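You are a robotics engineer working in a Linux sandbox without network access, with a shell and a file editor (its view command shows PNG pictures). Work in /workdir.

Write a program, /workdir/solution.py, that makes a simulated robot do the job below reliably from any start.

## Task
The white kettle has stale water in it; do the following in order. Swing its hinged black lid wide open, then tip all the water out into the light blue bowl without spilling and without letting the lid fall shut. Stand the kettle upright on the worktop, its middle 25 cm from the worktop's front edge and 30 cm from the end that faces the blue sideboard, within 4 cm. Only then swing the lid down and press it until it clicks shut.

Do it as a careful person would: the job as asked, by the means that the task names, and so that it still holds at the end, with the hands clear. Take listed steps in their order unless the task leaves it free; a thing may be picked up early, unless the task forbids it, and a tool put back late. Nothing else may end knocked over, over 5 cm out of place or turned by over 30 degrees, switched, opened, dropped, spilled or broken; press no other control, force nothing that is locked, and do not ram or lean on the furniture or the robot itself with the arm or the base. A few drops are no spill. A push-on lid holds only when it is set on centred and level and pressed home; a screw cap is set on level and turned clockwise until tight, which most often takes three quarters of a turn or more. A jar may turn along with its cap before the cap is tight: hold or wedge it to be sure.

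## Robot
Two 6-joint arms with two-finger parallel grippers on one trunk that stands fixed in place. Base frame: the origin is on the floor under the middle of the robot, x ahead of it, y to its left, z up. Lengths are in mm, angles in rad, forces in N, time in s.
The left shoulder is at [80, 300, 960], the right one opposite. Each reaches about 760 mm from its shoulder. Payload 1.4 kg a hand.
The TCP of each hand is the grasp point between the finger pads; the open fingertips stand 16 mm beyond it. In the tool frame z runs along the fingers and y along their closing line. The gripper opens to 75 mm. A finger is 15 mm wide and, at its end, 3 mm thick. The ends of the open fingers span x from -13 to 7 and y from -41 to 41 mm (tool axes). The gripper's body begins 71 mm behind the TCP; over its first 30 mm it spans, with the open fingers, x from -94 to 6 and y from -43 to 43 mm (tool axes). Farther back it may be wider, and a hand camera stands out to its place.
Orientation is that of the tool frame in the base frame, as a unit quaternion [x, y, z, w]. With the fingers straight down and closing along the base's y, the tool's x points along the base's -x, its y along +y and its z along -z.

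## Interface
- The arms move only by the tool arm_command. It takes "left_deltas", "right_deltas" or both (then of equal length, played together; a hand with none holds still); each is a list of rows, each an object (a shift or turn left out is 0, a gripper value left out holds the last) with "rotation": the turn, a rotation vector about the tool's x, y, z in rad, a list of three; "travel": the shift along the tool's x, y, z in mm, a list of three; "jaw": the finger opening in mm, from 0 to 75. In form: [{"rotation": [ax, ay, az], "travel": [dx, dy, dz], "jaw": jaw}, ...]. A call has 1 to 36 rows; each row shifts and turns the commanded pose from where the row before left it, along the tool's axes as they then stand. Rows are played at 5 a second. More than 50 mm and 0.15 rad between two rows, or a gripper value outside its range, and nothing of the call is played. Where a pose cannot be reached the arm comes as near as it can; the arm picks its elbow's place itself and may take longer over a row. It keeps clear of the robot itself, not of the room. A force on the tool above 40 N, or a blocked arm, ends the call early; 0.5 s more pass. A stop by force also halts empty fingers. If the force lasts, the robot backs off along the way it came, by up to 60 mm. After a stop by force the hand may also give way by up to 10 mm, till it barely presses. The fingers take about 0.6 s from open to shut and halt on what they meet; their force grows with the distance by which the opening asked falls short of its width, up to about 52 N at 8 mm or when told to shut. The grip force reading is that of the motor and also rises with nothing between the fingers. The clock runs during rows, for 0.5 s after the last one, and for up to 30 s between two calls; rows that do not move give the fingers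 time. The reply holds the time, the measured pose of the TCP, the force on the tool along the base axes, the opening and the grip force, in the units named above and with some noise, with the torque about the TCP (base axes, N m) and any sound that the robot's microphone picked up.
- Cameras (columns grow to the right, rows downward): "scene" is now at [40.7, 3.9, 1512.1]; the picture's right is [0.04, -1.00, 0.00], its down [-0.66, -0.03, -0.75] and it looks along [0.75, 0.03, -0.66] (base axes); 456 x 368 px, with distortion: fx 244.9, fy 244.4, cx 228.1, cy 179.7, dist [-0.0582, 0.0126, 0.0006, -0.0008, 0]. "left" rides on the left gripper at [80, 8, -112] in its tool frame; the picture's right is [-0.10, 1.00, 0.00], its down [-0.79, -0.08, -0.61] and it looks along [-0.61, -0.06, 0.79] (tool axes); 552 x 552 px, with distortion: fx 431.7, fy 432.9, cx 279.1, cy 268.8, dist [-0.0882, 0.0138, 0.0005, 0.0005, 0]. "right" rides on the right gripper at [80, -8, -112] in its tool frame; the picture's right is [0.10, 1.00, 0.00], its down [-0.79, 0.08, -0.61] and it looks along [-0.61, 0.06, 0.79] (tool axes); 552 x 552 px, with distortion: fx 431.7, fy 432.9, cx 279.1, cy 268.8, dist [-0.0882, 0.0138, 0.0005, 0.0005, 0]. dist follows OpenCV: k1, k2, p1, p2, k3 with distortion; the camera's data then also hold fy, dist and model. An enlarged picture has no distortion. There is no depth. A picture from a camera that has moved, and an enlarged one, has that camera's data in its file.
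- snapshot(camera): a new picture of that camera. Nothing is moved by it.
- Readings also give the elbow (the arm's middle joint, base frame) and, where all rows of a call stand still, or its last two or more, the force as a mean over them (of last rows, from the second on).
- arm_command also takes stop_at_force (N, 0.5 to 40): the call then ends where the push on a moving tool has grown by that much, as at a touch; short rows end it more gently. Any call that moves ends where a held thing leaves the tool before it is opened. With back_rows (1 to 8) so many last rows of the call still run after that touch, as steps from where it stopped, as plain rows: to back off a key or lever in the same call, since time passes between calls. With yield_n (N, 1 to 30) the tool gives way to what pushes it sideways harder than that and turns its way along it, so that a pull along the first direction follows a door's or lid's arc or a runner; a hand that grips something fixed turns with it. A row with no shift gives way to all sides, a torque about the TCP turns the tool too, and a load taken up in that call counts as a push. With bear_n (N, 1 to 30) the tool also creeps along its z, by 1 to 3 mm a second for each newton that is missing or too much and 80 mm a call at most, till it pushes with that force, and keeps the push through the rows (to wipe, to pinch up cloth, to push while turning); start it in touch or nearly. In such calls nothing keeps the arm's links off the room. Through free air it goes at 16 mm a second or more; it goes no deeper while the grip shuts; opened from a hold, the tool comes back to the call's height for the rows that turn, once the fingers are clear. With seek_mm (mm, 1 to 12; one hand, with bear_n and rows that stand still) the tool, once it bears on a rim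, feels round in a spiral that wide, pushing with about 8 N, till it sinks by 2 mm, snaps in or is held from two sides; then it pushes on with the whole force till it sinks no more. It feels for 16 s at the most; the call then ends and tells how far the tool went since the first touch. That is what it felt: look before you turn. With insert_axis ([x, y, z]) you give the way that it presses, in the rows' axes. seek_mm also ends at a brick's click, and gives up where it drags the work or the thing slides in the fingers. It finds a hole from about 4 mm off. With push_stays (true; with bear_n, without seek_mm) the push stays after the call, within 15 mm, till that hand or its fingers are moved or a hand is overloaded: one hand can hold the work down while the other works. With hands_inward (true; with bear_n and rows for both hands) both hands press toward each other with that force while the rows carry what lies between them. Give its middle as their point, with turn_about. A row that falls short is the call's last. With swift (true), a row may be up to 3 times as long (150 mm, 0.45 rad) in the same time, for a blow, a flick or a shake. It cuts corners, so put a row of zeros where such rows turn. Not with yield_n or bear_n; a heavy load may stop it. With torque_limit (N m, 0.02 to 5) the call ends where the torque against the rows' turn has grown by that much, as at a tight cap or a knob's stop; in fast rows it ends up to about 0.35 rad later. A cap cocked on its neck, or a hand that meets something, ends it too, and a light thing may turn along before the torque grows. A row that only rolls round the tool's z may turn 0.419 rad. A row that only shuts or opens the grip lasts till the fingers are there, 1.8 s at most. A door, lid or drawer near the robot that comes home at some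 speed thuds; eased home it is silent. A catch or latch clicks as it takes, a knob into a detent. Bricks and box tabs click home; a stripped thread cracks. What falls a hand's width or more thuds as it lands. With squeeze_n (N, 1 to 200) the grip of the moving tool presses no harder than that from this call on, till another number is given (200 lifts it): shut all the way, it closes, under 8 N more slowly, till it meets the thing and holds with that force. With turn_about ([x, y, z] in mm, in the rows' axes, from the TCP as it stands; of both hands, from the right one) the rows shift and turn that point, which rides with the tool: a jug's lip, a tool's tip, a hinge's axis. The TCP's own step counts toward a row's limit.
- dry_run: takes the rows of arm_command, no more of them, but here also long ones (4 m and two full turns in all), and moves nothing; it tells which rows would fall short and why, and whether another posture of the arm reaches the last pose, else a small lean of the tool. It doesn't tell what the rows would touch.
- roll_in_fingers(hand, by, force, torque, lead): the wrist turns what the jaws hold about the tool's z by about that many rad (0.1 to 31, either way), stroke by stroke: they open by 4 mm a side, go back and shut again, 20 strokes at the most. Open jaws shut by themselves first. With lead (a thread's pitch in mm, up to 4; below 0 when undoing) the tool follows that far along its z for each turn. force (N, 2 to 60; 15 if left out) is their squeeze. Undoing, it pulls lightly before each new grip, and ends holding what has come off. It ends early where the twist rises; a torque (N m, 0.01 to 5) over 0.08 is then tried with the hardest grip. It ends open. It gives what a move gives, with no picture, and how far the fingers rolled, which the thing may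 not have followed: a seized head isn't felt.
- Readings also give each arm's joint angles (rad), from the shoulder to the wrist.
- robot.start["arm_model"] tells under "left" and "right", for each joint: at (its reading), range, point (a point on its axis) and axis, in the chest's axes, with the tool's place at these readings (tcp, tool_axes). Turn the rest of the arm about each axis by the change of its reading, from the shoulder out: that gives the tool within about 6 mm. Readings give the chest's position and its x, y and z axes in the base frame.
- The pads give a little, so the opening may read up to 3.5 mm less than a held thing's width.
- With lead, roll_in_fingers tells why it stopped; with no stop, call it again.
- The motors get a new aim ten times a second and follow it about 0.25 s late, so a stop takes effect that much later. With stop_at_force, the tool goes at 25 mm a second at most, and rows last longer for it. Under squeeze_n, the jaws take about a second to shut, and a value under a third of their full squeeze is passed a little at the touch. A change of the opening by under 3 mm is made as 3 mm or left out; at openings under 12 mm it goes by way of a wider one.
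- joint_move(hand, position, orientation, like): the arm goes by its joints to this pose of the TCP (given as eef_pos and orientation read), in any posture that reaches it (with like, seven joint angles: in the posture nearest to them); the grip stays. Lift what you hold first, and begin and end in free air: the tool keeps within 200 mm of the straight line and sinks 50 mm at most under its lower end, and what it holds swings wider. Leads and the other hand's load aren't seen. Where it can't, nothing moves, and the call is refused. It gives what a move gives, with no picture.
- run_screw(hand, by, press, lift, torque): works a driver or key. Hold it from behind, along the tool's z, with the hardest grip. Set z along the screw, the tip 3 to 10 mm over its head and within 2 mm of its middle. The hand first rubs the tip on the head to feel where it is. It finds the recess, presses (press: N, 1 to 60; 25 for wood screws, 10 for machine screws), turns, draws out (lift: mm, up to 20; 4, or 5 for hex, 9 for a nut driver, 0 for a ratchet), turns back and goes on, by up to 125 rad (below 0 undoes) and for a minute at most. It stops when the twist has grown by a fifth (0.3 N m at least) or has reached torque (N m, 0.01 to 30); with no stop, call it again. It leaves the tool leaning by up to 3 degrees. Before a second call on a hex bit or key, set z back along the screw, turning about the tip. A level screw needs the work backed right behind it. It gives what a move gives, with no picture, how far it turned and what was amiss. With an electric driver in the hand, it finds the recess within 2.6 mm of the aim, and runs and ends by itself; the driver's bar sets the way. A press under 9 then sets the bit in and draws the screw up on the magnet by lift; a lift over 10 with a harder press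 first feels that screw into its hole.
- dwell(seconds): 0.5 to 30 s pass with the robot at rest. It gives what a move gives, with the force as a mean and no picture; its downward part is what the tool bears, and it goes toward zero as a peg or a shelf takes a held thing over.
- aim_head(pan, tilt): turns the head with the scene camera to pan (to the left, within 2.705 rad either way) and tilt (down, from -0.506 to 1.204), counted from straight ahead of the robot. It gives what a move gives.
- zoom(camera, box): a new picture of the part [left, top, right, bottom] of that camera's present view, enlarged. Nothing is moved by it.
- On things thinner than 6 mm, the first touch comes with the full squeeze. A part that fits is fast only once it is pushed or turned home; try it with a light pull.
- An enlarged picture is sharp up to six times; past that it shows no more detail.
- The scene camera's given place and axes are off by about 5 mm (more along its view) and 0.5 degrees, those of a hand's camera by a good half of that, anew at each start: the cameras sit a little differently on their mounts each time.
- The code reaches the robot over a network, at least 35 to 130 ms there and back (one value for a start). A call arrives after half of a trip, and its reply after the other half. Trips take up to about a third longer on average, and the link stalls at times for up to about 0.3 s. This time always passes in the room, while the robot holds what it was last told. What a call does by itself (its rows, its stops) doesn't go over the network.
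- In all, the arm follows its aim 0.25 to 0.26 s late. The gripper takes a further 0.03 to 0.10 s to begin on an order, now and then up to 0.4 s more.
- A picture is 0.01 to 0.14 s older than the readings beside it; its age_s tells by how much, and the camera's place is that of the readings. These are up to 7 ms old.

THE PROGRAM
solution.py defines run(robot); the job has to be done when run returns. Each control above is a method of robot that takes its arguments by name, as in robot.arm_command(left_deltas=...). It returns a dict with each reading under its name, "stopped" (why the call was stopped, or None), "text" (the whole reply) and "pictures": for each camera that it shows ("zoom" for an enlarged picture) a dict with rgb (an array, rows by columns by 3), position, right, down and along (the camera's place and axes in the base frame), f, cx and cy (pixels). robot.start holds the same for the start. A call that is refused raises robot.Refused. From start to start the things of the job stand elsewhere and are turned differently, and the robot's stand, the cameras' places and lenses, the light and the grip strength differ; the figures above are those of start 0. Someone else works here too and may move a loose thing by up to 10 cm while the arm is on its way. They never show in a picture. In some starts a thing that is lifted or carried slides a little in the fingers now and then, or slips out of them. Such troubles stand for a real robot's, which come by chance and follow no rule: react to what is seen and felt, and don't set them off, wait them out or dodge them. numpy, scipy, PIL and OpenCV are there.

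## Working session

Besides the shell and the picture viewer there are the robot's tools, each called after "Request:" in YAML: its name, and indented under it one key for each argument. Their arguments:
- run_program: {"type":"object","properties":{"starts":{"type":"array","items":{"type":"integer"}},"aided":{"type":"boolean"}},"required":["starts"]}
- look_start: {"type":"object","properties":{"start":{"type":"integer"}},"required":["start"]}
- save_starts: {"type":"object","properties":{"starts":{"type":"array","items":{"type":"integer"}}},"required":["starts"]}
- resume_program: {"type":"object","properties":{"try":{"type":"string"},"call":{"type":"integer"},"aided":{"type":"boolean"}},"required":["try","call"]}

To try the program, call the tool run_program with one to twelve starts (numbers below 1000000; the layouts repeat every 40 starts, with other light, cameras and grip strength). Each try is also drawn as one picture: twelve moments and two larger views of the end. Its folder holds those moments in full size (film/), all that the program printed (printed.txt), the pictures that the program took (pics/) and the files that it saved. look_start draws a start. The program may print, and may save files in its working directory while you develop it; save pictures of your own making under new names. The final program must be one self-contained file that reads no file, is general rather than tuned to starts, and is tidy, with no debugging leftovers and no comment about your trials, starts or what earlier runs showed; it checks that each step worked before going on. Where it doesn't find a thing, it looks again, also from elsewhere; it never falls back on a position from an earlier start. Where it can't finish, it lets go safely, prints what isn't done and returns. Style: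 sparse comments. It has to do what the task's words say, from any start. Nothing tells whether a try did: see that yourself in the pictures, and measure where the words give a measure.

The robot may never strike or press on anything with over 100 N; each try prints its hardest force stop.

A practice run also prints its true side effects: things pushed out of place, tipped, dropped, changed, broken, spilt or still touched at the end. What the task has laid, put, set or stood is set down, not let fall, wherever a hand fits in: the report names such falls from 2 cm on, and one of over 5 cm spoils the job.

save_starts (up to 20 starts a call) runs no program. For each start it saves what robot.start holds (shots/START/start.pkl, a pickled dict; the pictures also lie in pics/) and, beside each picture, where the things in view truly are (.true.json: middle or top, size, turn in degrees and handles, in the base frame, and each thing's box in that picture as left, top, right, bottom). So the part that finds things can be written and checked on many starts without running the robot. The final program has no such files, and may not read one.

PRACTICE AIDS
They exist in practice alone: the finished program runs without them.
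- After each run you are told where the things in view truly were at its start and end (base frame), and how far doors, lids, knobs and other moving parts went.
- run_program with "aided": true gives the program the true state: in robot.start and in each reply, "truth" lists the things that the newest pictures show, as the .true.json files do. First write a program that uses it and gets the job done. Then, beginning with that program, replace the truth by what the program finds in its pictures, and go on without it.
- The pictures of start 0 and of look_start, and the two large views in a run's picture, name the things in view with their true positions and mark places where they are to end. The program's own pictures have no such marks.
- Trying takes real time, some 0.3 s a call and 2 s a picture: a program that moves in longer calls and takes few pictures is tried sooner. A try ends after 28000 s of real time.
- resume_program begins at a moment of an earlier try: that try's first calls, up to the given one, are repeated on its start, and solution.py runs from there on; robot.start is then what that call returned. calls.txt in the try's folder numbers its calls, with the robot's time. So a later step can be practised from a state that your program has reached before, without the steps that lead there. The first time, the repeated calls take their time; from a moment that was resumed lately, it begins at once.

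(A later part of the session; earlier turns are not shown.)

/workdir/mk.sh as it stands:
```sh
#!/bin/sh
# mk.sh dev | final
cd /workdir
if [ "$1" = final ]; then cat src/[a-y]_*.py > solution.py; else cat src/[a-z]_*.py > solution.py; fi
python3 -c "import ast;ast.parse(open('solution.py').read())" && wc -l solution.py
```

```bash
cd /workdir && ./mk.sh final && sed -n 1,560p solution.py
```

```text
1273 solution.py
"""Opens the kettle, empties it into the bowl, stands it on its place and clicks the lid shut.

Lengths are in mm, angles in rad, poses are 4 x 4 matrices in the base frame. The kettle's own
frame has its origin under its axis, z up and x toward the handle.
"""
import itertools
import time
from collections import namedtuple

import cv2
import numpy as np
from scipy.ndimage import gaussian_filter1d, map_coordinates
from scipy.spatial.transform import Rotation

X, Y, Z = np.eye(3)
DEG = np.pi / 180


class Setback(Exception):
    """A step did not work out; the scene has to be looked at afresh."""


# ---------------------------------------------------------------- geometry

def unit(v):
    return v / (np.linalg.norm(v, axis=-1, keepdims=True) + 1e-9)


def level(angle):
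    return np.stack([np.cos(angle), np.sin(angle), 0 * angle], -1)


def rot(axis, angle):
    vector = np.asarray(axis) * np.asarray(angle)[..., None]
    return Rotation.from_rotvec(vector.reshape(-1, 3)).as_matrix().reshape(*vector.shape, 3)


def pose(R=np.eye(3), p=(0, 0, 0)):
    T = np.zeros((*R.shape[:-2], 4, 4))
    T[..., :3, :3], T[..., :3, 3], T[..., 3, 3] = R, p, 1
    return T


def move(T, pts):
    shift = T[..., None, :3, 3] if np.ndim(pts) > 1 else T[..., :3, 3]
    return pts @ np.swapaxes(T[..., :3, :3], -1, -2) + shift


def shifted(T, by):
    return pose(p=by) @ T


def backed(T, distance):
    return T @ pose(p=-distance * Z)


def turn_between(A, B):
    return Rotation.from_matrix(A[:3, :3].T @ B[:3, :3]).as_rotvec()


def gap(A, B):
    return np.linalg.norm(B[:3, 3] - A[:3, 3]), np.linalg.norm(turn_between(A, B))


def blend(A, B, u):
    return pose(A[:3, :3] @ rot(turn_between(A, B), u), A[:3, 3] + (B[:3, 3] - A[:3, 3]) * u)


def eased(n):
    u = np.arange(1, n + 1) / n
    return u * u * (3 - 2 * u)


def wrap(angle):
    return (angle + np.pi) % (2 * np.pi) - np.pi


def yaw_of(T):
    return np.arctan2(T[1, 0], T[0, 0])


def tilt_of(T):
    return np.arccos(np.clip(T[2, 2], -1, 1))


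def pointing(azimuth, down):
    """Tool axes with the fingers toward an azimuth, dipped by an angle, the camera below them."""
    return rot(Z, azimuth) @ rot(Y, np.pi / 2 + down)


# ---------------------------------------------------------------- the arms

SIDE = {"left": -1.0, "right": 1.0}
UPPER, FORE, FORE_BEND, WRIST = 264.0, 252.2, 0.2402, 74.0
TCP_OFF = np.array([44.0, 0.0, 166.3])
LIMITS = np.array([[-2.583, 3.019], [-1.536, 2.059], [0.035, 3.054],
                   [-1.536, 1.536], [0.035, 3.107], [-2.059, 2.059]])
GIVE = np.array([0, 0.12, 0.21, 0.8, 0.8, 0.8]) / 1000  # joint sag in rad per mm of the kettle's lever
HAND_BALLS = np.array([[x, side * y, z, radius] for side in (1, -1) for x, y, z, radius in
                       ((-3, 27, 5, 12), (-10, 25, -25, 19), (-32, 27, -30, 13), (-20, 22, -55, 27),
                        (-60, 25, -60, 22), (-22, 33, -95, 32), (-66, 33, -95, 32))]
                      + [[-44, 0, -125, 38], [-50, 0, -166, 45], [-95, 0, -166, 42],
                         [30, 0, -112, 13], [55, 0, -112, 13], [80, 0, -112, 16]], float)
FINGER_EDGE = np.array([[6.2, 7.5, -11.7], [6.2, 2.9, 14.7], [6.2, 0, 14.7], [-6, 0, 15], [-30.8, 0, -18.3]])


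def arm_foot(hand):
    return np.array([60, -300 * SIDE[hand], 960.0])


def forward(hand, q):
    s = SIDE[hand]
    pitch = q[1] + q[2] + q[3]
    angles = np.array([np.pi / 2, q[1], q[1] + q[2] - FORE_BEND, pitch])
    links = np.array([20, UPPER, FORE, WRIST])
    wrist = arm_foot(hand) + level(s * q[0]) * (links @ np.sin(angles)) + Z * (links @ np.cos(angles))
    R = rot(Z, s * q[0]) @ rot(Y, pitch) @ rot(X, s * (q[4] - np.pi / 2)) @ rot(Z, s * q[5])
    return pose(R, wrist + R @ TCP_OFF)


def inverse(hand, T):
    """Joint angles and the places of shoulder, elbow and the two wrist joints, for poses [..., 4, 4]."""
    s, R = SIDE[hand], T[..., :3, :3]
    wrist = T[..., :3, 3] - R @ TCP_OFF
    d = wrist - arm_foot(hand)
    azimuth = np.arctan2(d[..., 1], d[..., 0])
    out = level(azimuth)
    ahead, side = (np.einsum("...i,...ij->...j", v, R) for v in (out, np.cross(Z, out)))
    pitch = wrap(np.arctan2(ahead[..., 2], R[..., 2, 2]) - 2) + 2
    r = np.hypot(d[..., 0], d[..., 1]) - 20 - WRIST * np.sin(pitch)
    h = d[..., 2] - WRIST * np.cos(pitch)
    bend = np.arccos(np.clip((r * r + h * h - UPPER ** 2 - FORE ** 2) / (2 * UPPER * FORE), -1, 1))
    lean = np.arctan2(r, h) - np.arctan2(FORE * np.sin(bend), UPPER + FORE * np.cos(bend))
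    q = np.stack([s * azimuth, lean, bend + FORE_BEND, pitch - lean - bend - FORE_BEND,
                  np.pi / 2 - s * np.arcsin(np.clip(side[..., 2], -1, 1)),
                  s * np.arctan2(side[..., 0], side[..., 1])], -1)
    shoulder = arm_foot(hand) + 20 * out
    elbow = shoulder + UPPER * (np.sin(lean)[..., None] * out + np.cos(lean)[..., None] * Z)
    return q, np.stack([shoulder, elbow, shoulder + r[..., None] * out + h[..., None] * Z, wrist], -2)


def sag(hand, T, centre):
    """How far the joints give under the kettle's weight, borne at a point of the tool's frame."""
    q, joints = inverse(hand, T)
    out = level(SIDE[hand] * q[..., 0])
    side, pitch = np.cross(Z, out), q[..., 1:4].sum(-1, keepdims=True)
    axes = np.stack([0 * side, side, side, side, SIDE[hand] * (np.cos(pitch) * out - np.sin(pitch) * Z),
                     SIDE[hand] * T[..., :3, 2]], -2)
    levers = move(T, centre)[..., None, :] - joints[..., [0, 0, 1, 2, 3, 3], :]
    return GIVE * (np.cross(levers, -Z) * axes).sum(-1)


def arm_balls(hand, T):
    """Centres and radii of balls that cover the hand and the arm."""
    joints = inverse(hand, T)[1]
    along = [joints[..., i, :] * (1 - u) + joints[..., i + 1, :] * u
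             for i, n in enumerate((5, 6, 2)) for u in np.arange(n) / n]
    centres = np.concatenate([move(T, HAND_BALLS[:, :3]), np.stack(along, -2)], -2)
    return centres, np.r_[HAND_BALLS[:, 3], np.full(len(along), 44.0)]


def comfort(hand, T, load_at=None):
    """1 or more well within the arm's reach, 0 at a joint's end or with the elbow nearly straight."""
    q = inverse(hand, T)[0]
    slack = (q[..., 2] - FORE_BEND - 0.4) / 0.35
    if load_at is not None:
        q = q - sag(hand, T, load_at)
    return np.minimum(slack, (np.minimum(q - LIMITS[:, 0], LIMITS[:, 1] - q).min(-1) - 0.02) / 0.2)


def straight(A, B, point=np.zeros(3)):
    """A curve of poses on which a point of the moving frame goes straight."""
    return lambda u: blend(A @ pose(p=point), B @ pose(p=point), u) @ pose(p=-point)


def by_joints(hand, A, B):
    a, b = inverse(hand, A)[0], inverse(hand, B)[0]
    return lambda u: forward(hand, a + (b - a) * u)


def samples(curve, n=13):
    return np.array([curve(u) for u in np.linspace(0, 1, n)])


def length_of(curve):
    """In steps of 16 mm or 3 degrees."""
    marks = samples(curve)
    return sum(max(distance / 16, turn / (3 * DEG)) for distance, turn in map(gap, marks, marks[1:]))


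# ---------------------------------------------------------------- the things

TOP = 910.0
SLAB, BEVEL = 30.0, 3.0
BOWL = np.array([[45, 0], [66, 17], [80, 40], [88, 65], [90, 82.0]])
BODY = np.array([[78, 0], [78, 30], [61.5, 196.0]])
HINGE = np.array([61.0, 0, 198.2])
KNOB = np.array([-13.6, 0, 222])
LIP = np.array([-79.0, 0, 196])
SWITCH = np.array([52.0, -97, 22])
BAR = np.array([126.0, 0, 92])
WEIGHT_AT = np.array([8.0, 0, 75])
MIDDLES = np.array([[0, 0, 0], [31.0, 0, 0]])  # of the body, and of body and handle
LID, LID_FLAT = 59.2, 43.6  # from its middle to its round edge, and to its flat one at the spout
OPEN = 82 * DEG
THICK = 22.5  # of the handle, and of the knob


def rounded(points, step, blur):
    points = np.asarray(points, float)
    s = np.r_[0, np.cumsum(np.linalg.norm(np.diff(points, axis=0), axis=1))]
    t = np.linspace(0, s[-1], int(s[-1] / step) + 2)
    return gaussian_filter1d(np.column_stack([np.interp(t, s, c) for c in points.T]), blur / step, axis=0, mode="nearest")


def revolved(profile, n=73):
    return profile[:, None, :1] * level(np.linspace(0, 2 * np.pi, n)) + profile[:, None, 1:] * Z


def with_normals(grid):
    return grid, unit(np.cross(np.gradient(grid, axis=1), np.gradient(grid, axis=0)))


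def black_parts():
    a = np.linspace(0, 2 * np.pi, 25)[:, None]
    across = np.cross(Y, unit(np.gradient(HANDLE, axis=0)))
    handle = HANDLE[:, None] + 11.4 * (np.cos(a) * across[:, None] + np.sin(a) * Y)
    dome = [[LID * u, 208.3 - 7.8 * u * u] for u in np.linspace(1, 0.01, 8)]
    lid = revolved(rounded([[52.3, 192], [LID, 195.3]] + dome, 1.5, 1.2))
    lid[..., :2] /= np.maximum(-np.cos(np.linspace(0, 2 * np.pi, 73)) * LID / LID_FLAT, 1)[:, None]
    knob = revolved(rounded([[5.4, 207], [5.4, 215.7], [11.7, 218.2], [11.7, 224.9], [0.1, 228.2]], 0.7, 1.5), 25)
    ring = revolved(rounded([[73, 0], [78.8, 0], [78.8, 15.3]], 1.5, 1))
    return {"handle": with_normals(handle), "lid": with_normals(lid),
            "knob": with_normals(knob + KNOB * X), "ring": with_normals(ring)}


HANDLE = rounded([[52, 0, 176.2], [120.1, 0, 183.3], [129.6, 0, 47.1], [66, 0, 32.9]], 0.25, 21.3)
HANDLE = HANDLE[np.linspace(0, len(HANDLE) - 1, 49).astype(int)]
PARTS = black_parts()
BOWL_SHELL = with_normals(revolved(rounded(BOWL, 2, 5)))
KETTLE_BALLS = np.vstack(
    [np.c_[revolved(np.array([[64, 14], [60, 60], [56, 105], [51, 150], [48, 184]]), 13)[:, 1:].reshape(-1, 3), np.full(60, 15)],
     np.c_[HANDLE[12:40:4], np.full(7, 13)], [[*SWITCH, 20], [*LIP + 6 * X, 8], [50, 0, 262, 55]]])


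def standing(x, y, yaw):
    return pose(rot(Z, yaw), (x, y, TOP))


def swing(angle):
    R = rot(Y, angle)
    return pose(R, HINGE - R @ HINGE)


def depth_in(pts, lid):
    """Rough signed distances of points in the kettle's frame from its body, its handle and its lid."""
    x, y, z = np.moveaxis(pts, -1, 0)
    body = np.maximum(np.hypot(x, y) - np.interp(z, BODY[:, 1], BODY[:, 0]), np.maximum(-z, z - 196))
    path = HANDLE[[0, 10, 14, 18, 31, 35, 39, 48], ::2]
    d, ab = pts[..., None, ::2] - path[:-1], np.diff(path, axis=0)
    t = np.clip((d * ab).sum(-1) / (ab * ab).sum(-1), 0, 1)
    handle = np.hypot(np.linalg.norm(d - t[..., None] * ab, axis=-1).min(-1), y) - 11.4
    x, y, z = np.moveaxis(move(swing(-lid), pts), -1, 0)
    r, k = np.hypot(x, y), np.hypot(x - KNOB[0], y)
    u = np.maximum(r / LID, -x / LID_FLAT)
    plate = np.max([50 * (u - 1), 195 - z, z - 208.3 + 7.8 * np.minimum(u, 1) ** 2], axis=0)
    knob = np.minimum(np.maximum(k - 11, abs(z - 222) - 4), np.maximum(k - 5, abs(z - 212) - 8))
    return body, handle, np.minimum(plate, knob)


def contour(part, eye):
    """Points and outward normals where a surface turns away from the eye."""
    P, N = part
    facing = (N * (P - eye)).sum(-1)
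    pts, normals = [], []
    for a, b in ((np.s_[:-1], np.s_[1:]), (np.s_[:, :-1], np.s_[:, 1:])):
        hit = facing[a] * facing[b] < 0
        w = (facing[a][hit] / (facing[a][hit] - facing[b][hit]))[:, None]
        pts.append(P[a][hit] * (1 - w) + P[b][hit] * w)
        normals.append(N[a][hit] * (1 - w) + N[b][hit] * w)
    pts, normals = np.vstack(pts), np.vstack(normals)
    keep = np.unique(np.round(pts / 3), axis=0, return_index=True)[1]
    return pts[keep], unit(normals[keep])


def outline(K, lid, eye):
    """The visible outline of the kettle's black parts in its frame: points, normals, tangents, names."""
    eye = move(np.linalg.inv(K), eye)
    pts, normals, names = [], [], []
    for name, part in PARTS.items():
        S = swing(lid if name in ("lid", "knob") else 0)
        p, n = contour(part, move(np.linalg.inv(S), eye))
        pts.append(move(S, p))
        normals.append(n @ S[:3, :3].T)
        names += [name] * len(p)
    out = level(np.arange(72) * 5 * DEG)
    seam = out * 78 + 15.3 * Z
    seam = seam[(out * unit(eye - seam)).sum(1) > 0.3]
    pts, normals = np.vstack(pts + [seam]), np.vstack(normals + [np.tile(Z, (len(seam), 1))])
    names = np.array(names + ["seam"] * len(seam))
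    ray, steps = unit(eye - pts), np.arange(-200, 200, 4.0)
    body, handle, plate = depth_in((pts + 2 * normals)[:, None] + ray[:, None] * steps[:, None], lid)
    hit = np.minimum(body, np.minimum(handle, plate)) < -0.3
    nearest = len(steps) - 1 - np.argmax(hit[:, ::-1], axis=1)
    on_white = (body[np.arange(len(pts)), nearest] < -0.3) | (names == "seam")
    seen = (~hit.any(1) | on_white & (steps[nearest] < 6)) & (depth_in(pts, lid)[0] > -1.5)
    tangents = unit(np.cross(normals, np.where((names == "seam")[:, None], pts * [1, 1, 0], ray)))
    return pts[seen], normals[seen], tangents[seen], names[seen]


# ---------------------------------------------------------------- seeing

Fit = namedtuple("Fit", "share lid_share kettle")


def project(pic, pts):
    d = pts - np.asarray(pic["position"])
    depth = np.maximum(d @ pic["along"], 1.0)
    x, y = d @ pic["right"] / depth, d @ pic["down"] / depth
    if pic.get("dist") is not None:
        k1, k2, p1, p2, k3 = pic["dist"]
        r2 = x * x + y * y
        g = 1 + r2 * (k1 + r2 * (k2 + r2 * k3))
        x, y = x * g + 2 * p1 * x * y + p2 * (r2 + 2 * x * x), y * g + p1 * (r2 + 2 * y * y) + 2 * p2 * x * y
    return np.stack([pic["f"] * x + pic["cx"], pic.get("fy", pic["f"]) * y + pic["cy"]], -1)


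def sample(image, uv):
    return map_coordinates(image, [uv[..., 1], uv[..., 0]], order=1, cval=np.nan)


def masked(pic, image):
    return np.where(pic["hidden"], np.nan, image) if "hidden" in pic else image


def blurred(pic):
    return cv2.GaussianBlur(pic["rgb"].astype(np.float32), (0, 0), 0.8)


def lightness(pic):
    return masked(pic, np.log(blurred(pic).max(2) + 25))


def hide(pic, centres, radii):
    """Marks what these balls cover in the picture as not to be used."""
    mask = pic.get("hidden", np.zeros(pic["rgb"].shape[:2], bool)).astype(np.uint8)
    depths = (centres - pic["position"]) @ pic["along"]
    for (u, v), radius, depth in zip(project(pic, centres), radii, depths):
        if depth > 100 and max(abs(u), abs(v)) < 5000:
            cv2.circle(mask, (int(u), int(v)), int(pic["f"] * radius / depth), 1, -1)
    pic["hidden"] = mask > 0


def hide_fingers(pic, tool, opening):
    mask = np.zeros(pic["rgb"].shape[:2], np.uint8)
    finger = np.array([[x, opening / 2 + y, z] for z, back, out in ((16, -9, 3), (-10, -26, 11), (-62, -80, 28))
                       for x in (back, 7) for y in (0, out)])
    body = np.array(list(itertools.product((-94, 7), (-70, 70), (-68, -110))))
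    for corners in (finger, finger * [1, -1, 1], body):
        uv = np.clip(project(pic, move(tool, corners)), -2000, 2000)
        cv2.fillConvexPoly(mask, cv2.convexHull(uv.astype(np.int32)), 1)
    pic["hidden"] = cv2.dilate(mask, np.ones((17, 17), np.uint8)) > 0


def find_fingers(pic, tool, opening):
    """How well the fingertips are seen, and how far the hand's camera sits off its given place (tool axes)."""
    edge = rounded(FINGER_EDGE, 1.5, 0.3) + opening / 2 * Y
    pts = np.array([edge, edge[::-1] * [1, -1, 1]])
    n = unit(np.gradient(project(pic, move(tool, pts)), axis=1)[..., ::-1] * [-1, 1])
    image, off = blurred(pic).max(2), np.zeros(3)
    for step, band in ((2, 4), (0.7, 1.5), (0.25, 1)):
        offs = off + step * np.array(list(itertools.product(range(-5, 6), repeat=3)))
        uv = project(pic, move(tool, pts - offs[:, None, None]))
        scores = np.tanh(np.nan_to_num(sample(image, uv + band * n) - sample(image, uv - band * n)) / 50).mean((1, 2))
        off = offs[np.argmax(scores)]
    return scores.max(), off


def mean_seen(values, axis=-1):
    """Mean in which unseen samples count for a little less than nothing was found there."""
    seen = np.isfinite(values)
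    return np.nansum(values, axis) / (0.7 * seen.sum(axis) + 0.3 * seen.shape[axis])


def flat_grid(xs, ys):
    return np.stack(np.meshgrid(xs, ys, [TOP], indexing="ij"), -1).reshape(-1, 3)


def find_worktop(pic):
    """The frame of the worktop's front corner by the sideboard (x to the back, y off its end), and its score."""
    light = lightness(pic)

    def drop(pts, outward, scale):
        step = sample(light, project(pic, pts - 4 * outward)) - sample(light, project(pic, pts + 4 * outward))
        return np.tanh(step / scale)

    along = np.arange(-350, 330, 6.0)[:, None]
    xs, slants = np.arange(330, 640, 1.0), np.arange(-8, 8.1, 0.5) * DEG
    fronts = []
    for back in level(slants):
        edge = xs[:, None, None] * X + along * np.cross(Z, back) + TOP * Z
        fronts.append(mean_seen(drop(edge, -back, 0.15) + drop(edge - SLAB * Z, -back, 0.15)) / 2)
    i, j = np.unravel_index(np.argmax(fronts), np.shape(fronts))
    front = pose(rot(Z, slants[i]), (xs[j], 0, TOP))
    middle = move(front, flat_grid(range(10, 200, 10), range(-150, 250, 10)) - TOP * Z)
    ys, outward = np.arange(200, 700, 1.0), front[:3, 1]
    edge = move(front, ys[:, None, None] * Y + np.arange(10, 330, 5.0)[:, None] * X)
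    shade = sample(light, project(pic, edge - 8 * outward)) - np.nanmedian(sample(light, project(pic, middle)))
    ends = mean_seen(drop(edge, outward, 0.4) * (abs(shade) < 0.45))
    return front @ pose(p=(BEVEL, ys[np.argmax(ends)] - BEVEL, 0)), min(fronts[i][j], ends.max())


def blueness(pic):
    """Near 1 on the bowl's light blue, near 0 on everything else."""
    rgb = blurred(pic) + 4
    grey = rgb[rgb.min(2) > np.percentile(rgb.min(2), 55)]
    r, g, b = np.moveaxis(np.log(rgb / np.median(grey, axis=0)), -1, 0)
    blue = np.clip((b - r) / 0.3, 0, 1)
    return masked(pic, blue * np.clip(((g - r) / np.maximum(b - r, 0.1) - 0.4) / 0.15, 0, 1) * np.clip((g + 1.0) / 0.3, 0, 1))


def bowl_outline(place, eye):
    out = level(np.arange(72) * 5 * DEG)
    rim = BOWL[-1, 0] * out + BOWL[-1, 1] * Z
    far = (out * unit(eye - place - rim)).sum(1) < 0.1
    pts, normals = contour(BOWL_SHELL, eye - place)
    return np.vstack([rim[far], pts]), np.vstack([out[far], normals])


def find_bowl(pic, places):
    """The best of the places for the bowl, refined, and how well it fits (0 to 1)."""
    blue, eye = blueness(pic), np.asarray(pic["position"])
    disc = revolved(np.array([[20, 82], [50, 82], [75, 82.0]]), 17).reshape(-1, 3)
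    place = places[np.argmax(mean_seen(sample(blue, project(pic, places[:, None] + disc))))]
    for reach, step, band in ((36, 4, 8), (6, 1, 3)):
        pts, normals = bowl_outline(place, eye)
        offsets = np.arange(-reach, reach + 1, step)
        near = flat_grid(place[0] + offsets, place[1] + offsets)
        inner, outer = (sample(blue, project(pic, near[:, None] + pts + s * band * normals)) for s in (-1, 1))
        scores = mean_seen(inner - outer)
        place = near[np.argmax(scores)]
    return place, scores.max()


def kettle_spots(pic, places, count=3):
    """The places that look most like a white body between a dark top and a dark foot."""
    light = lightness(pic)
    light = np.clip((light - np.nanpercentile(light, 75) + 0.55) / 0.35, -1, 1)
    toward = np.arctan2(*(np.asarray(pic["position"]) - places).T[1::-1])[:, None]

    def shade(radius, height, spread):
        pts = places[:, None] + radius * level(toward + np.linspace(-spread, spread, 11)) + height * Z
        return mean_seen(sample(light, project(pic, pts)))

    white = shade(66, 160, 1) + shade(71, 100, 1) + shade(77, 45, 1) + shade(98, 0, 1)
    scores = white / 2 - shade(42, 200, 2.8) - shade(20, 200, 2.8) - shade(78, 7, 1)
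    spots = []
    for _ in range(count):
        spots.append(places[np.argmax(scores)])
        scores[np.linalg.norm(places - spots[-1], axis=1) < 60] = -9
    return spots


def contrast(image, pic, pts, normals, offsets, band):
    inner, outer = (sample(image, project(pic, offsets[:, None] + pts + s * band * normals)) for s in (-1, 1))
    return mean_seen(np.clip(outer - inner, -0.5, 0.5))


def guess_kettle(pic, spot):
    """Coarse poses and lid angles for a kettle near the spot, the likeliest first."""
    image, guesses = lightness(pic), []
    offsets = flat_grid(range(-20, 21, 4), range(-20, 21, 4)) - TOP * Z
    for yaw, lid in itertools.product(np.arange(24) * 15 * DEG, (0, OPEN)):
        K = standing(*spot[:2], yaw)
        pts, normals, _, _ = outline(K, lid, pic["position"])
        scores = contrast(image, pic, move(K, pts), normals @ K[:3, :3].T, offsets, 5) * len(pts) ** 0.3
        guesses.append((scores.max(), shifted(K, offsets[np.argmax(scores)]), lid))
    return [guess[1:] for guess in sorted(guesses, key=lambda guess: -guess[0])]


def find_edges(image, uv, n, reach):
    """The offset along n of the best dark-to-light edge at each point, and its strength."""
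    s = np.arange(-reach - 2, reach + 2.1, 0.5)
    v = sample(image, uv[:, None] + n[:, None] * s[:, None])
    s, rows = s[3:-3], np.arange(len(uv))
    rise = np.nan_to_num(v[:, 6:] - v[:, :-6])
    best = np.argmax(np.minimum(rise, 0.5 + 0.3 * rise) * (1 - 0.4 * (s / reach) ** 2), axis=1)
    slope = np.nan_to_num(np.exp(v[:, 5:-1]) - np.exp(v[:, 1:-5]))
    near = abs(np.arange(len(s)) - best[:, None]) <= 3
    peak = np.clip(np.argmax(np.where(near, slope, -1), axis=1), 1, len(s) - 2)
    a, b, c = (slope[rows, peak + i] for i in (-1, 0, 1))
    return s[peak] + 0.5 * np.clip(0.5 * (a - c) / np.minimum(a - 2 * b + c, -1e-6), -1, 1), rise[rows, best]


def match_outline(image, uv, n, search):
    """Offsets that shift, turn and scale an outline in the picture onto dark-to-light edges."""
    rarity = ((n @ n.T > 0.95).sum(1) + 3.0) ** -0.6
    g = np.arange(-search, search + 1, 3.0)
    shifts, spokes = np.stack(np.meshgrid(g, g), -1).reshape(-1, 1, 2), uv - uv.mean(0)
    best = (-np.inf, 0 * uv)
    for turn, scale in itertools.product(np.linspace(-1, 1, 5) * search / 600, np.linspace(-1, 1, 5) * search / 600):
        offsets = shifts + turn * spokes[:, ::-1] * [1, -1] + scale * spokes
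        rise = sample(image, uv + offsets + 3 * n) - sample(image, uv + offsets - 3 * n)
        scores = np.clip(np.nan_to_num(rise), -0.6, 0.6) @ rarity
        best = max(best, (scores.max(), offsets[np.argmax(scores)]), key=lambda match: match[0])
    return best[1]


def fit_kettle(pic, K0, lid, spread, about, search=0):
    """Refines a pose on the picture's edges; tells what share of the outline, and of the lid's, was found.

    spread tells how far off the guess may be, in shift and in turn about the given point.
    search is how many pixels the whole outline may be off in the picture.
    """
    image, x = lightness(pic), np.zeros(6)

    def placed(y):
        R = rot(y[3:] * spread[3:], 1)
        return pose(R, about - R @ about + y[:3] * spread[:3]) @ K0

    for reach in (12, 8, 5, 3, 3):
        K = placed(x)
        pts, normals, tangents, names = outline(K, lid, pic["position"])
        uv = project(pic, move(K, pts))
        n = unit((project(pic, move(K, pts + tangents)) - uv)[:, ::-1] * [1, -1])
        n *= np.sign(((project(pic, move(K, pts + normals)) - uv) * n).sum(1, keepdims=True))
        offsets = match_outline(image, uv, n, search) if search and reach == 12 else 0 * uv
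        d, strength = find_edges(image, uv + offsets, n, reach)
        target, weight = uv + offsets + n * d[:, None], np.clip((strength - 0.12) / 0.3, 0, 1)

        def misses(y):
            return ((project(pic, move(placed(y), pts)) - target) * n).sum(1)

        for i in range(6):
            r = misses(x)
            J = np.column_stack([(misses(x + e * 1e-3) - r) / 1e-3 for e in np.eye(6)])
            w = weight / (1 + (r / (reach / 4 + (abs(offsets).max() + reach) / 4 ** i)) ** 2) ** 2 / 9
            x = x - np.linalg.solve(J.T @ (J * w[:, None]) + np.eye(6), J.T @ (w * r) + x)
    found, seen = (abs(misses(x)) < 2) & (weight > 0.3), np.isfinite(sample(image, uv))
    hinged = np.isin(names, ("lid", "knob"))
    return Fit(found.sum() / (seen.sum() + 10), found[hinged].sum() / (seen[hinged].sum() + 10), placed(x))


def best_fit(fits):
    return max(fits, key=lambda fit: fit.share)


# ---------------------------------------------------------------- planning

BACK = 350.0  # farther from the front edge than this, other things stand on the worktop
STAND_OFFS = (145, 85)
HIGH = 135.0  # the kettle's foot passes over the bowl at this height
LOW = 30.0
# The stages of pouring. At steep tilts the handle leans toward the robot, so that the hinge is
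# aslant and the lid cannot fall shut. The brim is the rim's lowest point, where the water leaves.
TILTS = np.array([20, 34, 48, 60, 72, 82, 91, 100, 108]) * DEG
LEANS = np.array([0, 0, 3, 19, 27, 29, 29, 27, 23]) * DEG
BRIM_HEIGHTS = np.array([230, 164, 105, 78, 57, 43, 35, 31, 29])  # over the bowl's rim
BRIM_LEEWAY = np.array([60, 50, 40, 24, 16, 16, 16, 16, 16])
```

```bash
cd /workdir && cat src/d_plan.py src/e_arm.py
```

```text
# ---------------------------------------------------------------- planning

BACK = 350.0  # farther from the front edge than this, other things stand on the worktop
STAND_OFFS = (145, 85)
HIGH = 135.0  # the kettle's foot passes over the bowl at this height
LOW = 30.0
# The stages of pouring. At steep tilts the handle leans toward the robot, so that the hinge is
# aslant and the lid cannot fall shut. The brim is the rim's lowest point, where the water leaves.
TILTS = np.array([20, 34, 48, 60, 72, 82, 91, 100, 108]) * DEG
LEANS = np.array([0, 0, 3, 19, 27, 29, 29, 27, 23]) * DEG
BRIM_HEIGHTS = np.array([230, 164, 105, 78, 57, 43, 35, 31, 29])  # over the bowl's rim
BRIM_LEEWAY = np.array([60, 50, 40, 24, 16, 16, 16, 16, 16])


def knob_grasp(azimuth, down):
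    R = pointing(azimuth, down)
    return pose(R, KNOB - 2 * Z + 5 * R[:, 2])


def handle_grasp(azimuth):
    """From the side, with the fingers' width on the straight part of the bar."""
    R = rot(Y, -4 * DEG) @ pointing(azimuth, 15 * DEG)
    return pose(R, BAR + 23 * R[:, 2])


def weight_in(grasp):
    return move(np.linalg.inv(grasp), WEIGHT_AT)


LID_GRASPS = [(hand, knob_grasp((90 + askew) * DEG, down * DEG), abs(askew) / 200 + 0.2 * (hand == "right"))
              for hand in SIDE for askew in (0, -12, 12, 24) for down in (2, 8)]
TWIST_GRASPS = [(hand, knob_grasp(azimuth * DEG, down * DEG))
                for hand in SIDE for azimuth in range(-130, 131, 10) for down in (8, 2)]
POUR_GRASP = handle_grasp(112 * DEG)
CARRY_GRASPS = [(hand, handle_grasp(side * (90 + askew) * DEG), askew / 100 + 0.2 * (side < 0))
                for hand in SIDE for side in (1, -1) for askew in (4, 13, 22)]


def stands_about(point, span, step, yaws=np.arange(-150, -39, 10) * DEG):
    offsets = np.arange(-span, span + 1, step)
    return np.array([standing(point[0] + dx, point[1] + dy, yaw) for dx in offsets for dy in offsets for yaw in yaws])


def pouring(bowl, stance):
    """The kettle's pose for a stance: heading, lean, the brim's offset toward the robot, and tilt."""
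    heading, lean, aside, tilt = np.moveaxis(stance, -1, 0)
    near = np.cross(Z, level(heading))
    R = rot(near, tilt) @ rot(Z, heading - lean - np.pi)
    height = BOWL[-1, 1] + np.interp(tilt, TILTS, BRIM_HEIGHTS)
    brim = bowl + height[..., None] * Z - 18 * level(heading) + aside[..., None] * near
    return pose(R, brim - np.einsum("...ij,...j->...i", R, BODY[-1, 1] * Z - BODY[-1, 0] * level(lean)))


class Scene:
    """What was last seen, and what can be done there. Marks are 1 for easy and 0 for not possible."""

    def __init__(self, corner, bowl, kettle, lid, failed):
        self.corner, self.bowl, self.kettle, self.lid, self.failed = corner, bowl, kettle, lid, failed
        self.goal = move(corner, 250 * X - 300 * Y)

    def room(self, centres, radii, lifted=True):
        """A mark for how well these balls keep off the bowl, the worktop and the things at its back."""
        x, y, z = np.moveaxis(move(np.linalg.inv(self.corner), centres), -1, 0)
        out = np.linalg.norm((centres - self.bowl)[..., :2], axis=-1) - np.interp(z, BOWL[:, 1], BOWL[:, 0])
        over = z - BOWL[-1, 1]
        free = np.where(out > 0, np.hypot(out, np.maximum(over, 0)), over)
        if lifted:
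            free = np.minimum(free, np.max([z, -x, y], axis=0))
        behind = np.maximum(BACK - x, z - 300) - radii
        return np.minimum((free - radii - 3) / 25, np.maximum(0.6 + behind / 60, 0.2 + behind / 500)).min(-1)

    def arm_mark(self, hand, T, load_at=None):
        return np.minimum(comfort(hand, T, load_at), self.room(*arm_balls(hand, T)))

    def stand_mark(self, K):
        x, y, _ = np.moveaxis((np.linalg.inv(self.corner) @ K)[..., :3, 3], -1, 0)
        return np.minimum(self.room(move(K, KETTLE_BALLS[:, :3]), KETTLE_BALLS[:, 3], False), (np.minimum(x, -y) - 40) / 50)

    def grasp_mark(self, hand, T, load_at=None):
        mark = np.min([self.arm_mark(hand, T, load_at)] + [self.arm_mark(hand, backed(T, d)) for d in STAND_OFFS], axis=0)
        for failed in self.failed:
            mark = mark.clip(max=1) - 0.3 * np.exp(-(((T - failed) / [0.25, 0.25, 0.25, 40]) ** 2).sum((-2, -1)))
        return mark

    def lid_marks(self, K):
        return np.array([np.min([self.grasp_mark(hand, K @ swing(a) @ grasp) for a in (0, OPEN)]
                                + [comfort(hand, K @ swing(OPEN / 2) @ grasp)], axis=0).clip(max=1) - fuss
                         for hand, grasp, fuss in LID_GRASPS])

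    def lift_mark(self, hand, K, grasp):
        return np.minimum(self.grasp_mark(hand, K @ grasp, weight_in(grasp)),
                          comfort(hand, shifted(K, LOW * Z) @ grasp, weight_in(grasp)))

    def ready_mark(self, K):
        """How well the lid can be opened and the kettle be taken up for pouring."""
        mark = self.lift_mark("right", K, POUR_GRASP)
        return mark if self.lid else np.minimum(mark, self.lid_marks(K).max(0))

    def over(self, hand, K, grasp):
        """A pose high enough to pass the bowl, as nearly above a stand as reach and room allow."""
        shifts = np.array([d * level(a * DEG) for d in range(0, 160, 15) for a in (150, 180, 210, 240)])
        ways = np.array([[shifted(K, shift * u + (LOW + (HIGH - LOW) * u) * Z) for u in (0.25, 0.5, 0.75, 1)] for shift in shifts])
        marks = np.minimum(self.arm_mark(hand, ways @ grasp, weight_in(grasp)),
                           self.room(move(ways, KETTLE_BALLS[:, :3]), KETTLE_BALLS[:, 3], False))
        scores = marks.clip(max=0.7).mean(1) + marks.clip(max=0.7).min(1) - np.linalg.norm(shifts, axis=1) / 600
        return ways[np.argmax(scores), -1]

    def ready_stands(self):
        stands = stands_about(self.kettle[:3, 3], 150, 30)
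        way = np.linalg.norm(stands[:, :3, 3] - self.kettle[:3, 3], axis=1)
        return stands, np.minimum(self.ready_mark(stands), self.stand_mark(stands)).clip(max=1) - way / 300

    def handier_stands(self):
        """Ready stands and, as a second choice, stands nearer to both hands."""
        stands, marks = self.ready_stands()
        near = stands_about(self.corner[0, 3] * X + 130 * X + 80 * Y, 40, 20, yaw_of(self.kettle) + np.linspace(-0.6, 0.6, 5))
        return np.r_[stands, near], np.r_[marks, self.stand_mark(near)], np.r_[0 * marks, np.ones(len(near))]

    def goal_stands(self):
        """Poses at the goal, or a little off it, marked by how well the lid can be shut there."""
        stands = stands_about(self.goal, 18, 6) @ pose(p=-MIDDLES.mean(0))
        stands = stands[self.off_goal(stands) < 24]
        return stands, np.minimum(self.lid_marks(stands).max(0), self.stand_mark(stands)), self.off_goal(stands) / 25

    def off_goal(self, K):
        return np.linalg.norm((move(K, MIDDLES) - self.goal)[..., :2], axis=-1).max(-1)

    def plan_carry(self, stands, marks, costs=0):
        """The hand, the grasp and the one of the stands that go best together, with their mark."""
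        plans = []
        for hand, grasp, fuss in CARRY_GRASPS:
            start = self.lift_mark(hand, self.kettle, grasp)
            if start > 0:
                both = np.minimum(np.minimum(marks, self.lift_mark(hand, stands, grasp)), min(start, 1))
                turn = abs(wrap(np.arctan2(stands[:, 1, 0], stands[:, 0, 0]) - yaw_of(self.kettle)))
                scores = both - costs - fuss - turn / 20 - 9 * (both < 0)
                plans.append((scores.max(), hand, grasp, stands[np.argmax(scores)]))
        if not plans or max(plan[0] for plan in plans) < -5:
            raise Setback("no hand can carry the kettle from where it stands")
        return max(plans, key=lambda plan: plan[0])[1:]

    def plan_set_down(self, hand, grasp):
        """Where this hand stands the kettle: at the goal, or where the left hand can take it on."""
        stands, marks, costs = self.goal_stands()
        direct = np.minimum(marks, self.lift_mark(hand, stands, grasp)).clip(max=1)
        if direct.max() > 0.25:
            return stands[np.argmax(direct - costs - 9 * (direct < 0.25))]
        stands = stands_about(self.goal - 60 * X, 120, 20)
        onward = np.max([self.lift_mark("left", stands, g).clip(max=1) - fuss for _, g, fuss in CARRY_GRASPS[:3]], axis=0)
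        marks = np.min([onward, self.lift_mark(hand, stands, grasp), self.stand_mark(stands)], axis=0)
        return stands[np.argmax(marks - np.linalg.norm(stands[:, :3, 3] - self.goal, axis=1) / 400)]

    def strokes(self, route, overlap):
        """Splits a route into strokes, each with the grasp on the knob that lasts longest; None if there is a gap."""
        marks = np.array([self.grasp_mark(hand, route @ grasp) for hand, grasp in TWIST_GRASPS])
        fuss = np.array([[0.1 * (hand == "right")] for hand, _ in TWIST_GRASPS])
        u, start, strokes = np.linspace(0, 1, len(route)), 0, []
        while len(strokes) < 5:
            lasting = np.minimum.accumulate(marks[:, start:], axis=1).clip(max=1)
            scores = np.where(lasting > 0.1, u[start:] + 0.4 * (u[start:] == 1) + 0.3 * lasting - fuss, -9)
            i, steps = np.unravel_index(np.argmax(scores), scores.shape)
            strokes.append((*TWIST_GRASPS[i], route[start:start + steps + 1]))
            if start + steps == len(route) - 1:
                return strokes
            if steps < 2 * overlap:
                break
            start += steps - overlap
        return None

    def plan_twist(self):
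        """The hand, its grasp on the knob and the kettle's poses for one stroke toward a ready stand, or None."""
        stands, marks = self.ready_stands()
        K, target = self.kettle, stands[np.argmax(marks)]
        way, short = (target - K)[:3, 3], wrap(yaw_of(target) - yaw_of(K))
        u, plans = np.linspace(0, 1, 61), []
        for turn in (short, short - np.copysign(2 * np.pi, short)):
            # The kettle slides without tipping only while it also turns, so a long way asks for a wiggle.
            yaws = turn * u + max(np.linalg.norm(way) / 40 - abs(turn), 0) / 4 * np.sin(2 * np.pi * u)
            gone = np.r_[0, np.cumsum(abs(np.diff(yaws)) + 1e-6)]
            route = np.array([standing(*(K[:3, 3] + way * g / gone[-1])[:2], yaw_of(K) + a) for g, a in zip(gone, yaws)])
            strokes, room = self.strokes(route, int(6 * DEG / gone[-1] * len(u)) + 1), self.stand_mark(route).min()
            if strokes and room > 0:
                plans.append((2 * min(room, 0.6) - len(strokes) / 2 - abs(turn) / 4, strokes[0]))
        return max(plans, key=lambda plan: plan[0])[1] if plans else None

    def plan_stance(self, bowl, grasp, stance, stages):
        """The first stance of the easiest way from this stance through these stages, with its mark."""
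        heading, lean, aside = np.array(list(itertools.product(np.arange(35, 151, 5) * DEG,
                                                               np.arange(-5, 11, 5) * DEG, (-1, 0, 1, 2)))).T
        stances = np.array([np.c_[heading, LEANS[i] + lean, 4 + BRIM_LEEWAY[i] * aside, TILTS[i] + 0 * lean] for i in stages])
        K = pouring(bowl, stances)
        marks = self.arm_mark("right", K @ grasp, weight_in(grasp))
        room = self.room(move(K, KETTLE_BALLS[:, :3]), KETTLE_BALLS[:, 3])
        costs = abs(lean) / (25 * DEG) + aside ** 2 / 8 + 3 * (0.9 - marks).clip(0) ** 2 + 2 * (0.7 - room).clip(0) ** 2
        to_go = 0
        for before, after, cost in list(zip([stance[None], *stances], stances, costs))[::-1]:
            table = (((before[:, None] - after)[..., :3] / [36 * DEG, 45 * DEG, 80]) ** 2).sum(-1) + cost + to_go
            to_go = table.min(1)
        return stances[0, np.argmin(table)], marks[0, np.argmin(table)]

    def plan_travel(self, hand, A, B):
        """Stages for an empty hand from one pose to another, clear of the kettle and all else."""
        def mark(start, end):
            T = samples(by_joints(hand, start, end))[1:]
            centres, radii = arm_balls(hand, T)
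            off = np.min(depth_in(move(np.linalg.inv(self.kettle), centres), self.lid), axis=0) - radii
            return min(off.min() / 45, self.room(centres, radii).min(), 1)

        far = max(A, B, key=lambda T: T[0, 3])
        vias = [shifted(backed(far, d), h * Z) for d in (30, 90) for h in (0, 70, 140)]
        routes = [(mark(A, B) + 0.1, [B])]
        routes += [(min(mark(A, via), mark(via, B)), [via, B]) for via in vias if comfort(hand, via) > 0.2]
        return max(routes, key=lambda route: route[0])[1]


# ---------------------------------------------------------------- moving

JAW = 47.0


class Link:
    """Calls the robot and keeps its latest readings."""

    def __init__(self, robot):
        self.robot, self.reading = robot, dict(robot.start)

    def __call__(self, control, **arguments):
        try:
            reply = getattr(self.robot, control)(**arguments)
        except self.robot.Refused as refusal:
            raise Setback(f"{control} was refused: {refusal}")
        self.reading.update(reply)
        return reply


class Arm:
    """The joints are soft, so the command is bent against the load and against the miss that is left."""

    def __init__(self, link, hand):
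        self.link, self.hand = link, hand
        self.aim = self.command = self.pose
        self.load, self.load_at, self.trim = 0.0, np.zeros(3), np.zeros(6)
        self.grasp = None  # the tool in the kettle's frame, while the handle is held
        self.way_in = 0.0  # how far the hand has to go straight back to be clear
        self.clicked = False
        self.park = pose(pointing(-SIDE[hand] * 50 * DEG, 20 * DEG),
                         arm_foot(hand) + 330 * level(-SIDE[hand] * 50 * DEG) + 170 * Z)
        self.mount = 0.55, np.zeros(3)
        self.picture()

    def read(self, name):
        return self.link.reading[f"{self.hand}_{name}"]

    @property
    def pose(self):
        return pose(Rotation.from_quat(self.read("orientation")).as_matrix(), self.read("eef_pos"))

    @property
    def kettle(self):
        return self.pose @ np.linalg.inv(self.grasp)

    @property
    def aimed_kettle(self):
        return self.aim @ np.linalg.inv(self.grasp)

    def picture(self):
        """The hand's latest picture without the fingers, its camera placed by the best view of them so far."""
        pic, opening = dict(self.link.reading["pictures"][self.hand]), self.read("gripper_width")
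        self.mount = max(self.mount, find_fingers(pic, self.pose, opening), key=lambda mount: mount[0])
        pic["position"] = pic["position"] + self.pose[:3, :3] @ self.mount[1]
        hide_fingers(pic, self.pose, opening)
        return pic

    def hold(self, K):
        self.grasp = np.linalg.inv(K) @ self.pose
        self.load_at = weight_in(self.grasp)

    def holds(self):
        return THICK - 8 < self.read("gripper_width") < JAW - 8

    def bent(self):
        q = inverse(self.hand, self.aim)[0] - self.load * sag(self.hand, self.aim, self.load_at) + self.trim
        return forward(self.hand, np.clip(q, LIMITS[:, 0] + 0.015, LIMITS[:, 1] - 0.015))

    def check(self, reply):
        self.clicked |= "click" in reply["text"]
        if reply["stopped"] or "out of reach" in reply["text"]:
            self.aim = self.command = self.pose
            self.load, self.trim = self.load * self.holds(), np.zeros(6)
            raise Setback(reply["stopped"] or "a pose was out of reach")

    def step(self):
        """A short move by the joints to the present aim."""
        command = self.bent()
        reply = self.link("joint_move", hand=self.hand, position=command[:3, 3].tolist(), like=self.read("joint angles"),
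                          orientation=Rotation.from_matrix(command[:3, :3]).as_quat().tolist())
        self.command = command
        self.check(reply)

    def send(self, commands, jaw=None, **options):
        rows = []
        for target in commands:
            start, (distance, turn) = self.command, gap(self.command, target)
            count = int(max(distance / 48, turn / 0.145)) + 1
            for i in range(count):
                last, self.command = self.command, blend(start, target, (i + 1) / count)
                rows.append({"travel": (last[:3, :3].T @ (self.command - last)[:3, 3]).tolist(),
                             "rotation": turn_between(last, self.command).tolist()})
        if jaw is not None:
            rows[0]["jaw"] = jaw
        for i in range(0, len(rows), 36):
            self.check(self.link("arm_command", **{f"{self.hand}_deltas": rows[i:i + 36]}, **options))

    def glide(self, curve, pace=1.0, jaw=None, load=0.0, trim=None):
        """Follows a curve of poses from rest to rest, while load and trim go over to new values."""
        rows = int(length_of(curve) / pace + 8 * abs(load - self.load))
        changes = (self.load, load), (self.trim, self.trim if trim is None else trim)
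        calls = rows // 34 + 1
        for call in range(calls):
            commands = []
            for u in (call + eased(max(rows // calls, 4))) / calls:
                self.aim, self.load, self.trim = curve(u), *(a + (b - a) * u for a, b in changes)
                commands.append(self.bent())
            self.send(commands, jaw)

    def go(self, T, **options):
        self.glide(straight(self.aim, T), **options)

    def bear(self, curve, pace=1.0, load=None):
        """Follows a curve with the kettle, in short joint moves, since rows would take its sag for a block.

        Given a load, it takes the weight up or hands it over; else it takes off the miss as it goes.
        """
        first, trim = self.load, self.trim
        count = int(length_of(curve) / pace + (0 if load is None else 8 * abs(load - first))) + 1
        for u in np.arange(1, count + 1) / count:
            if load is None:
                self.load, self.trim = self.corrected(0.25)
            else:
                self.load, self.trim = first + (load - first) * u, trim * (1 - u * (load < first))
            self.aim = curve(u)
            self.step()
            if not self.holds():
                raise Setback("the kettle has slipped from the fingers")

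    def carry(self, curve, pace):
        self.bear(lambda u: curve(u) @ self.grasp, pace)

    def corrected(self, gain):
        """Load and trim that would take this share off the present miss."""
        miss = inverse(self.hand, self.aim)[0] - inverse(self.hand, self.pose)[0]
        give = sag(self.hand, self.aim, self.load_at)
        more = -miss @ give / (give @ give) if self.load > 0.3 else 0.0
        return np.clip(self.load + gain * more, 0, 1.6), np.clip(self.trim + gain * (miss + more * give), -0.1, 0.1)

    def jaws(self, opening, **options):
        self.send([self.command], opening, **options)

    def let_go(self):
        """Takes the strain off the joints, so that the hand does not spring, and opens the fingers."""
        self.grasp = None
        self.go(self.pose, trim=np.zeros(6))
        self.jaws(JAW)
```

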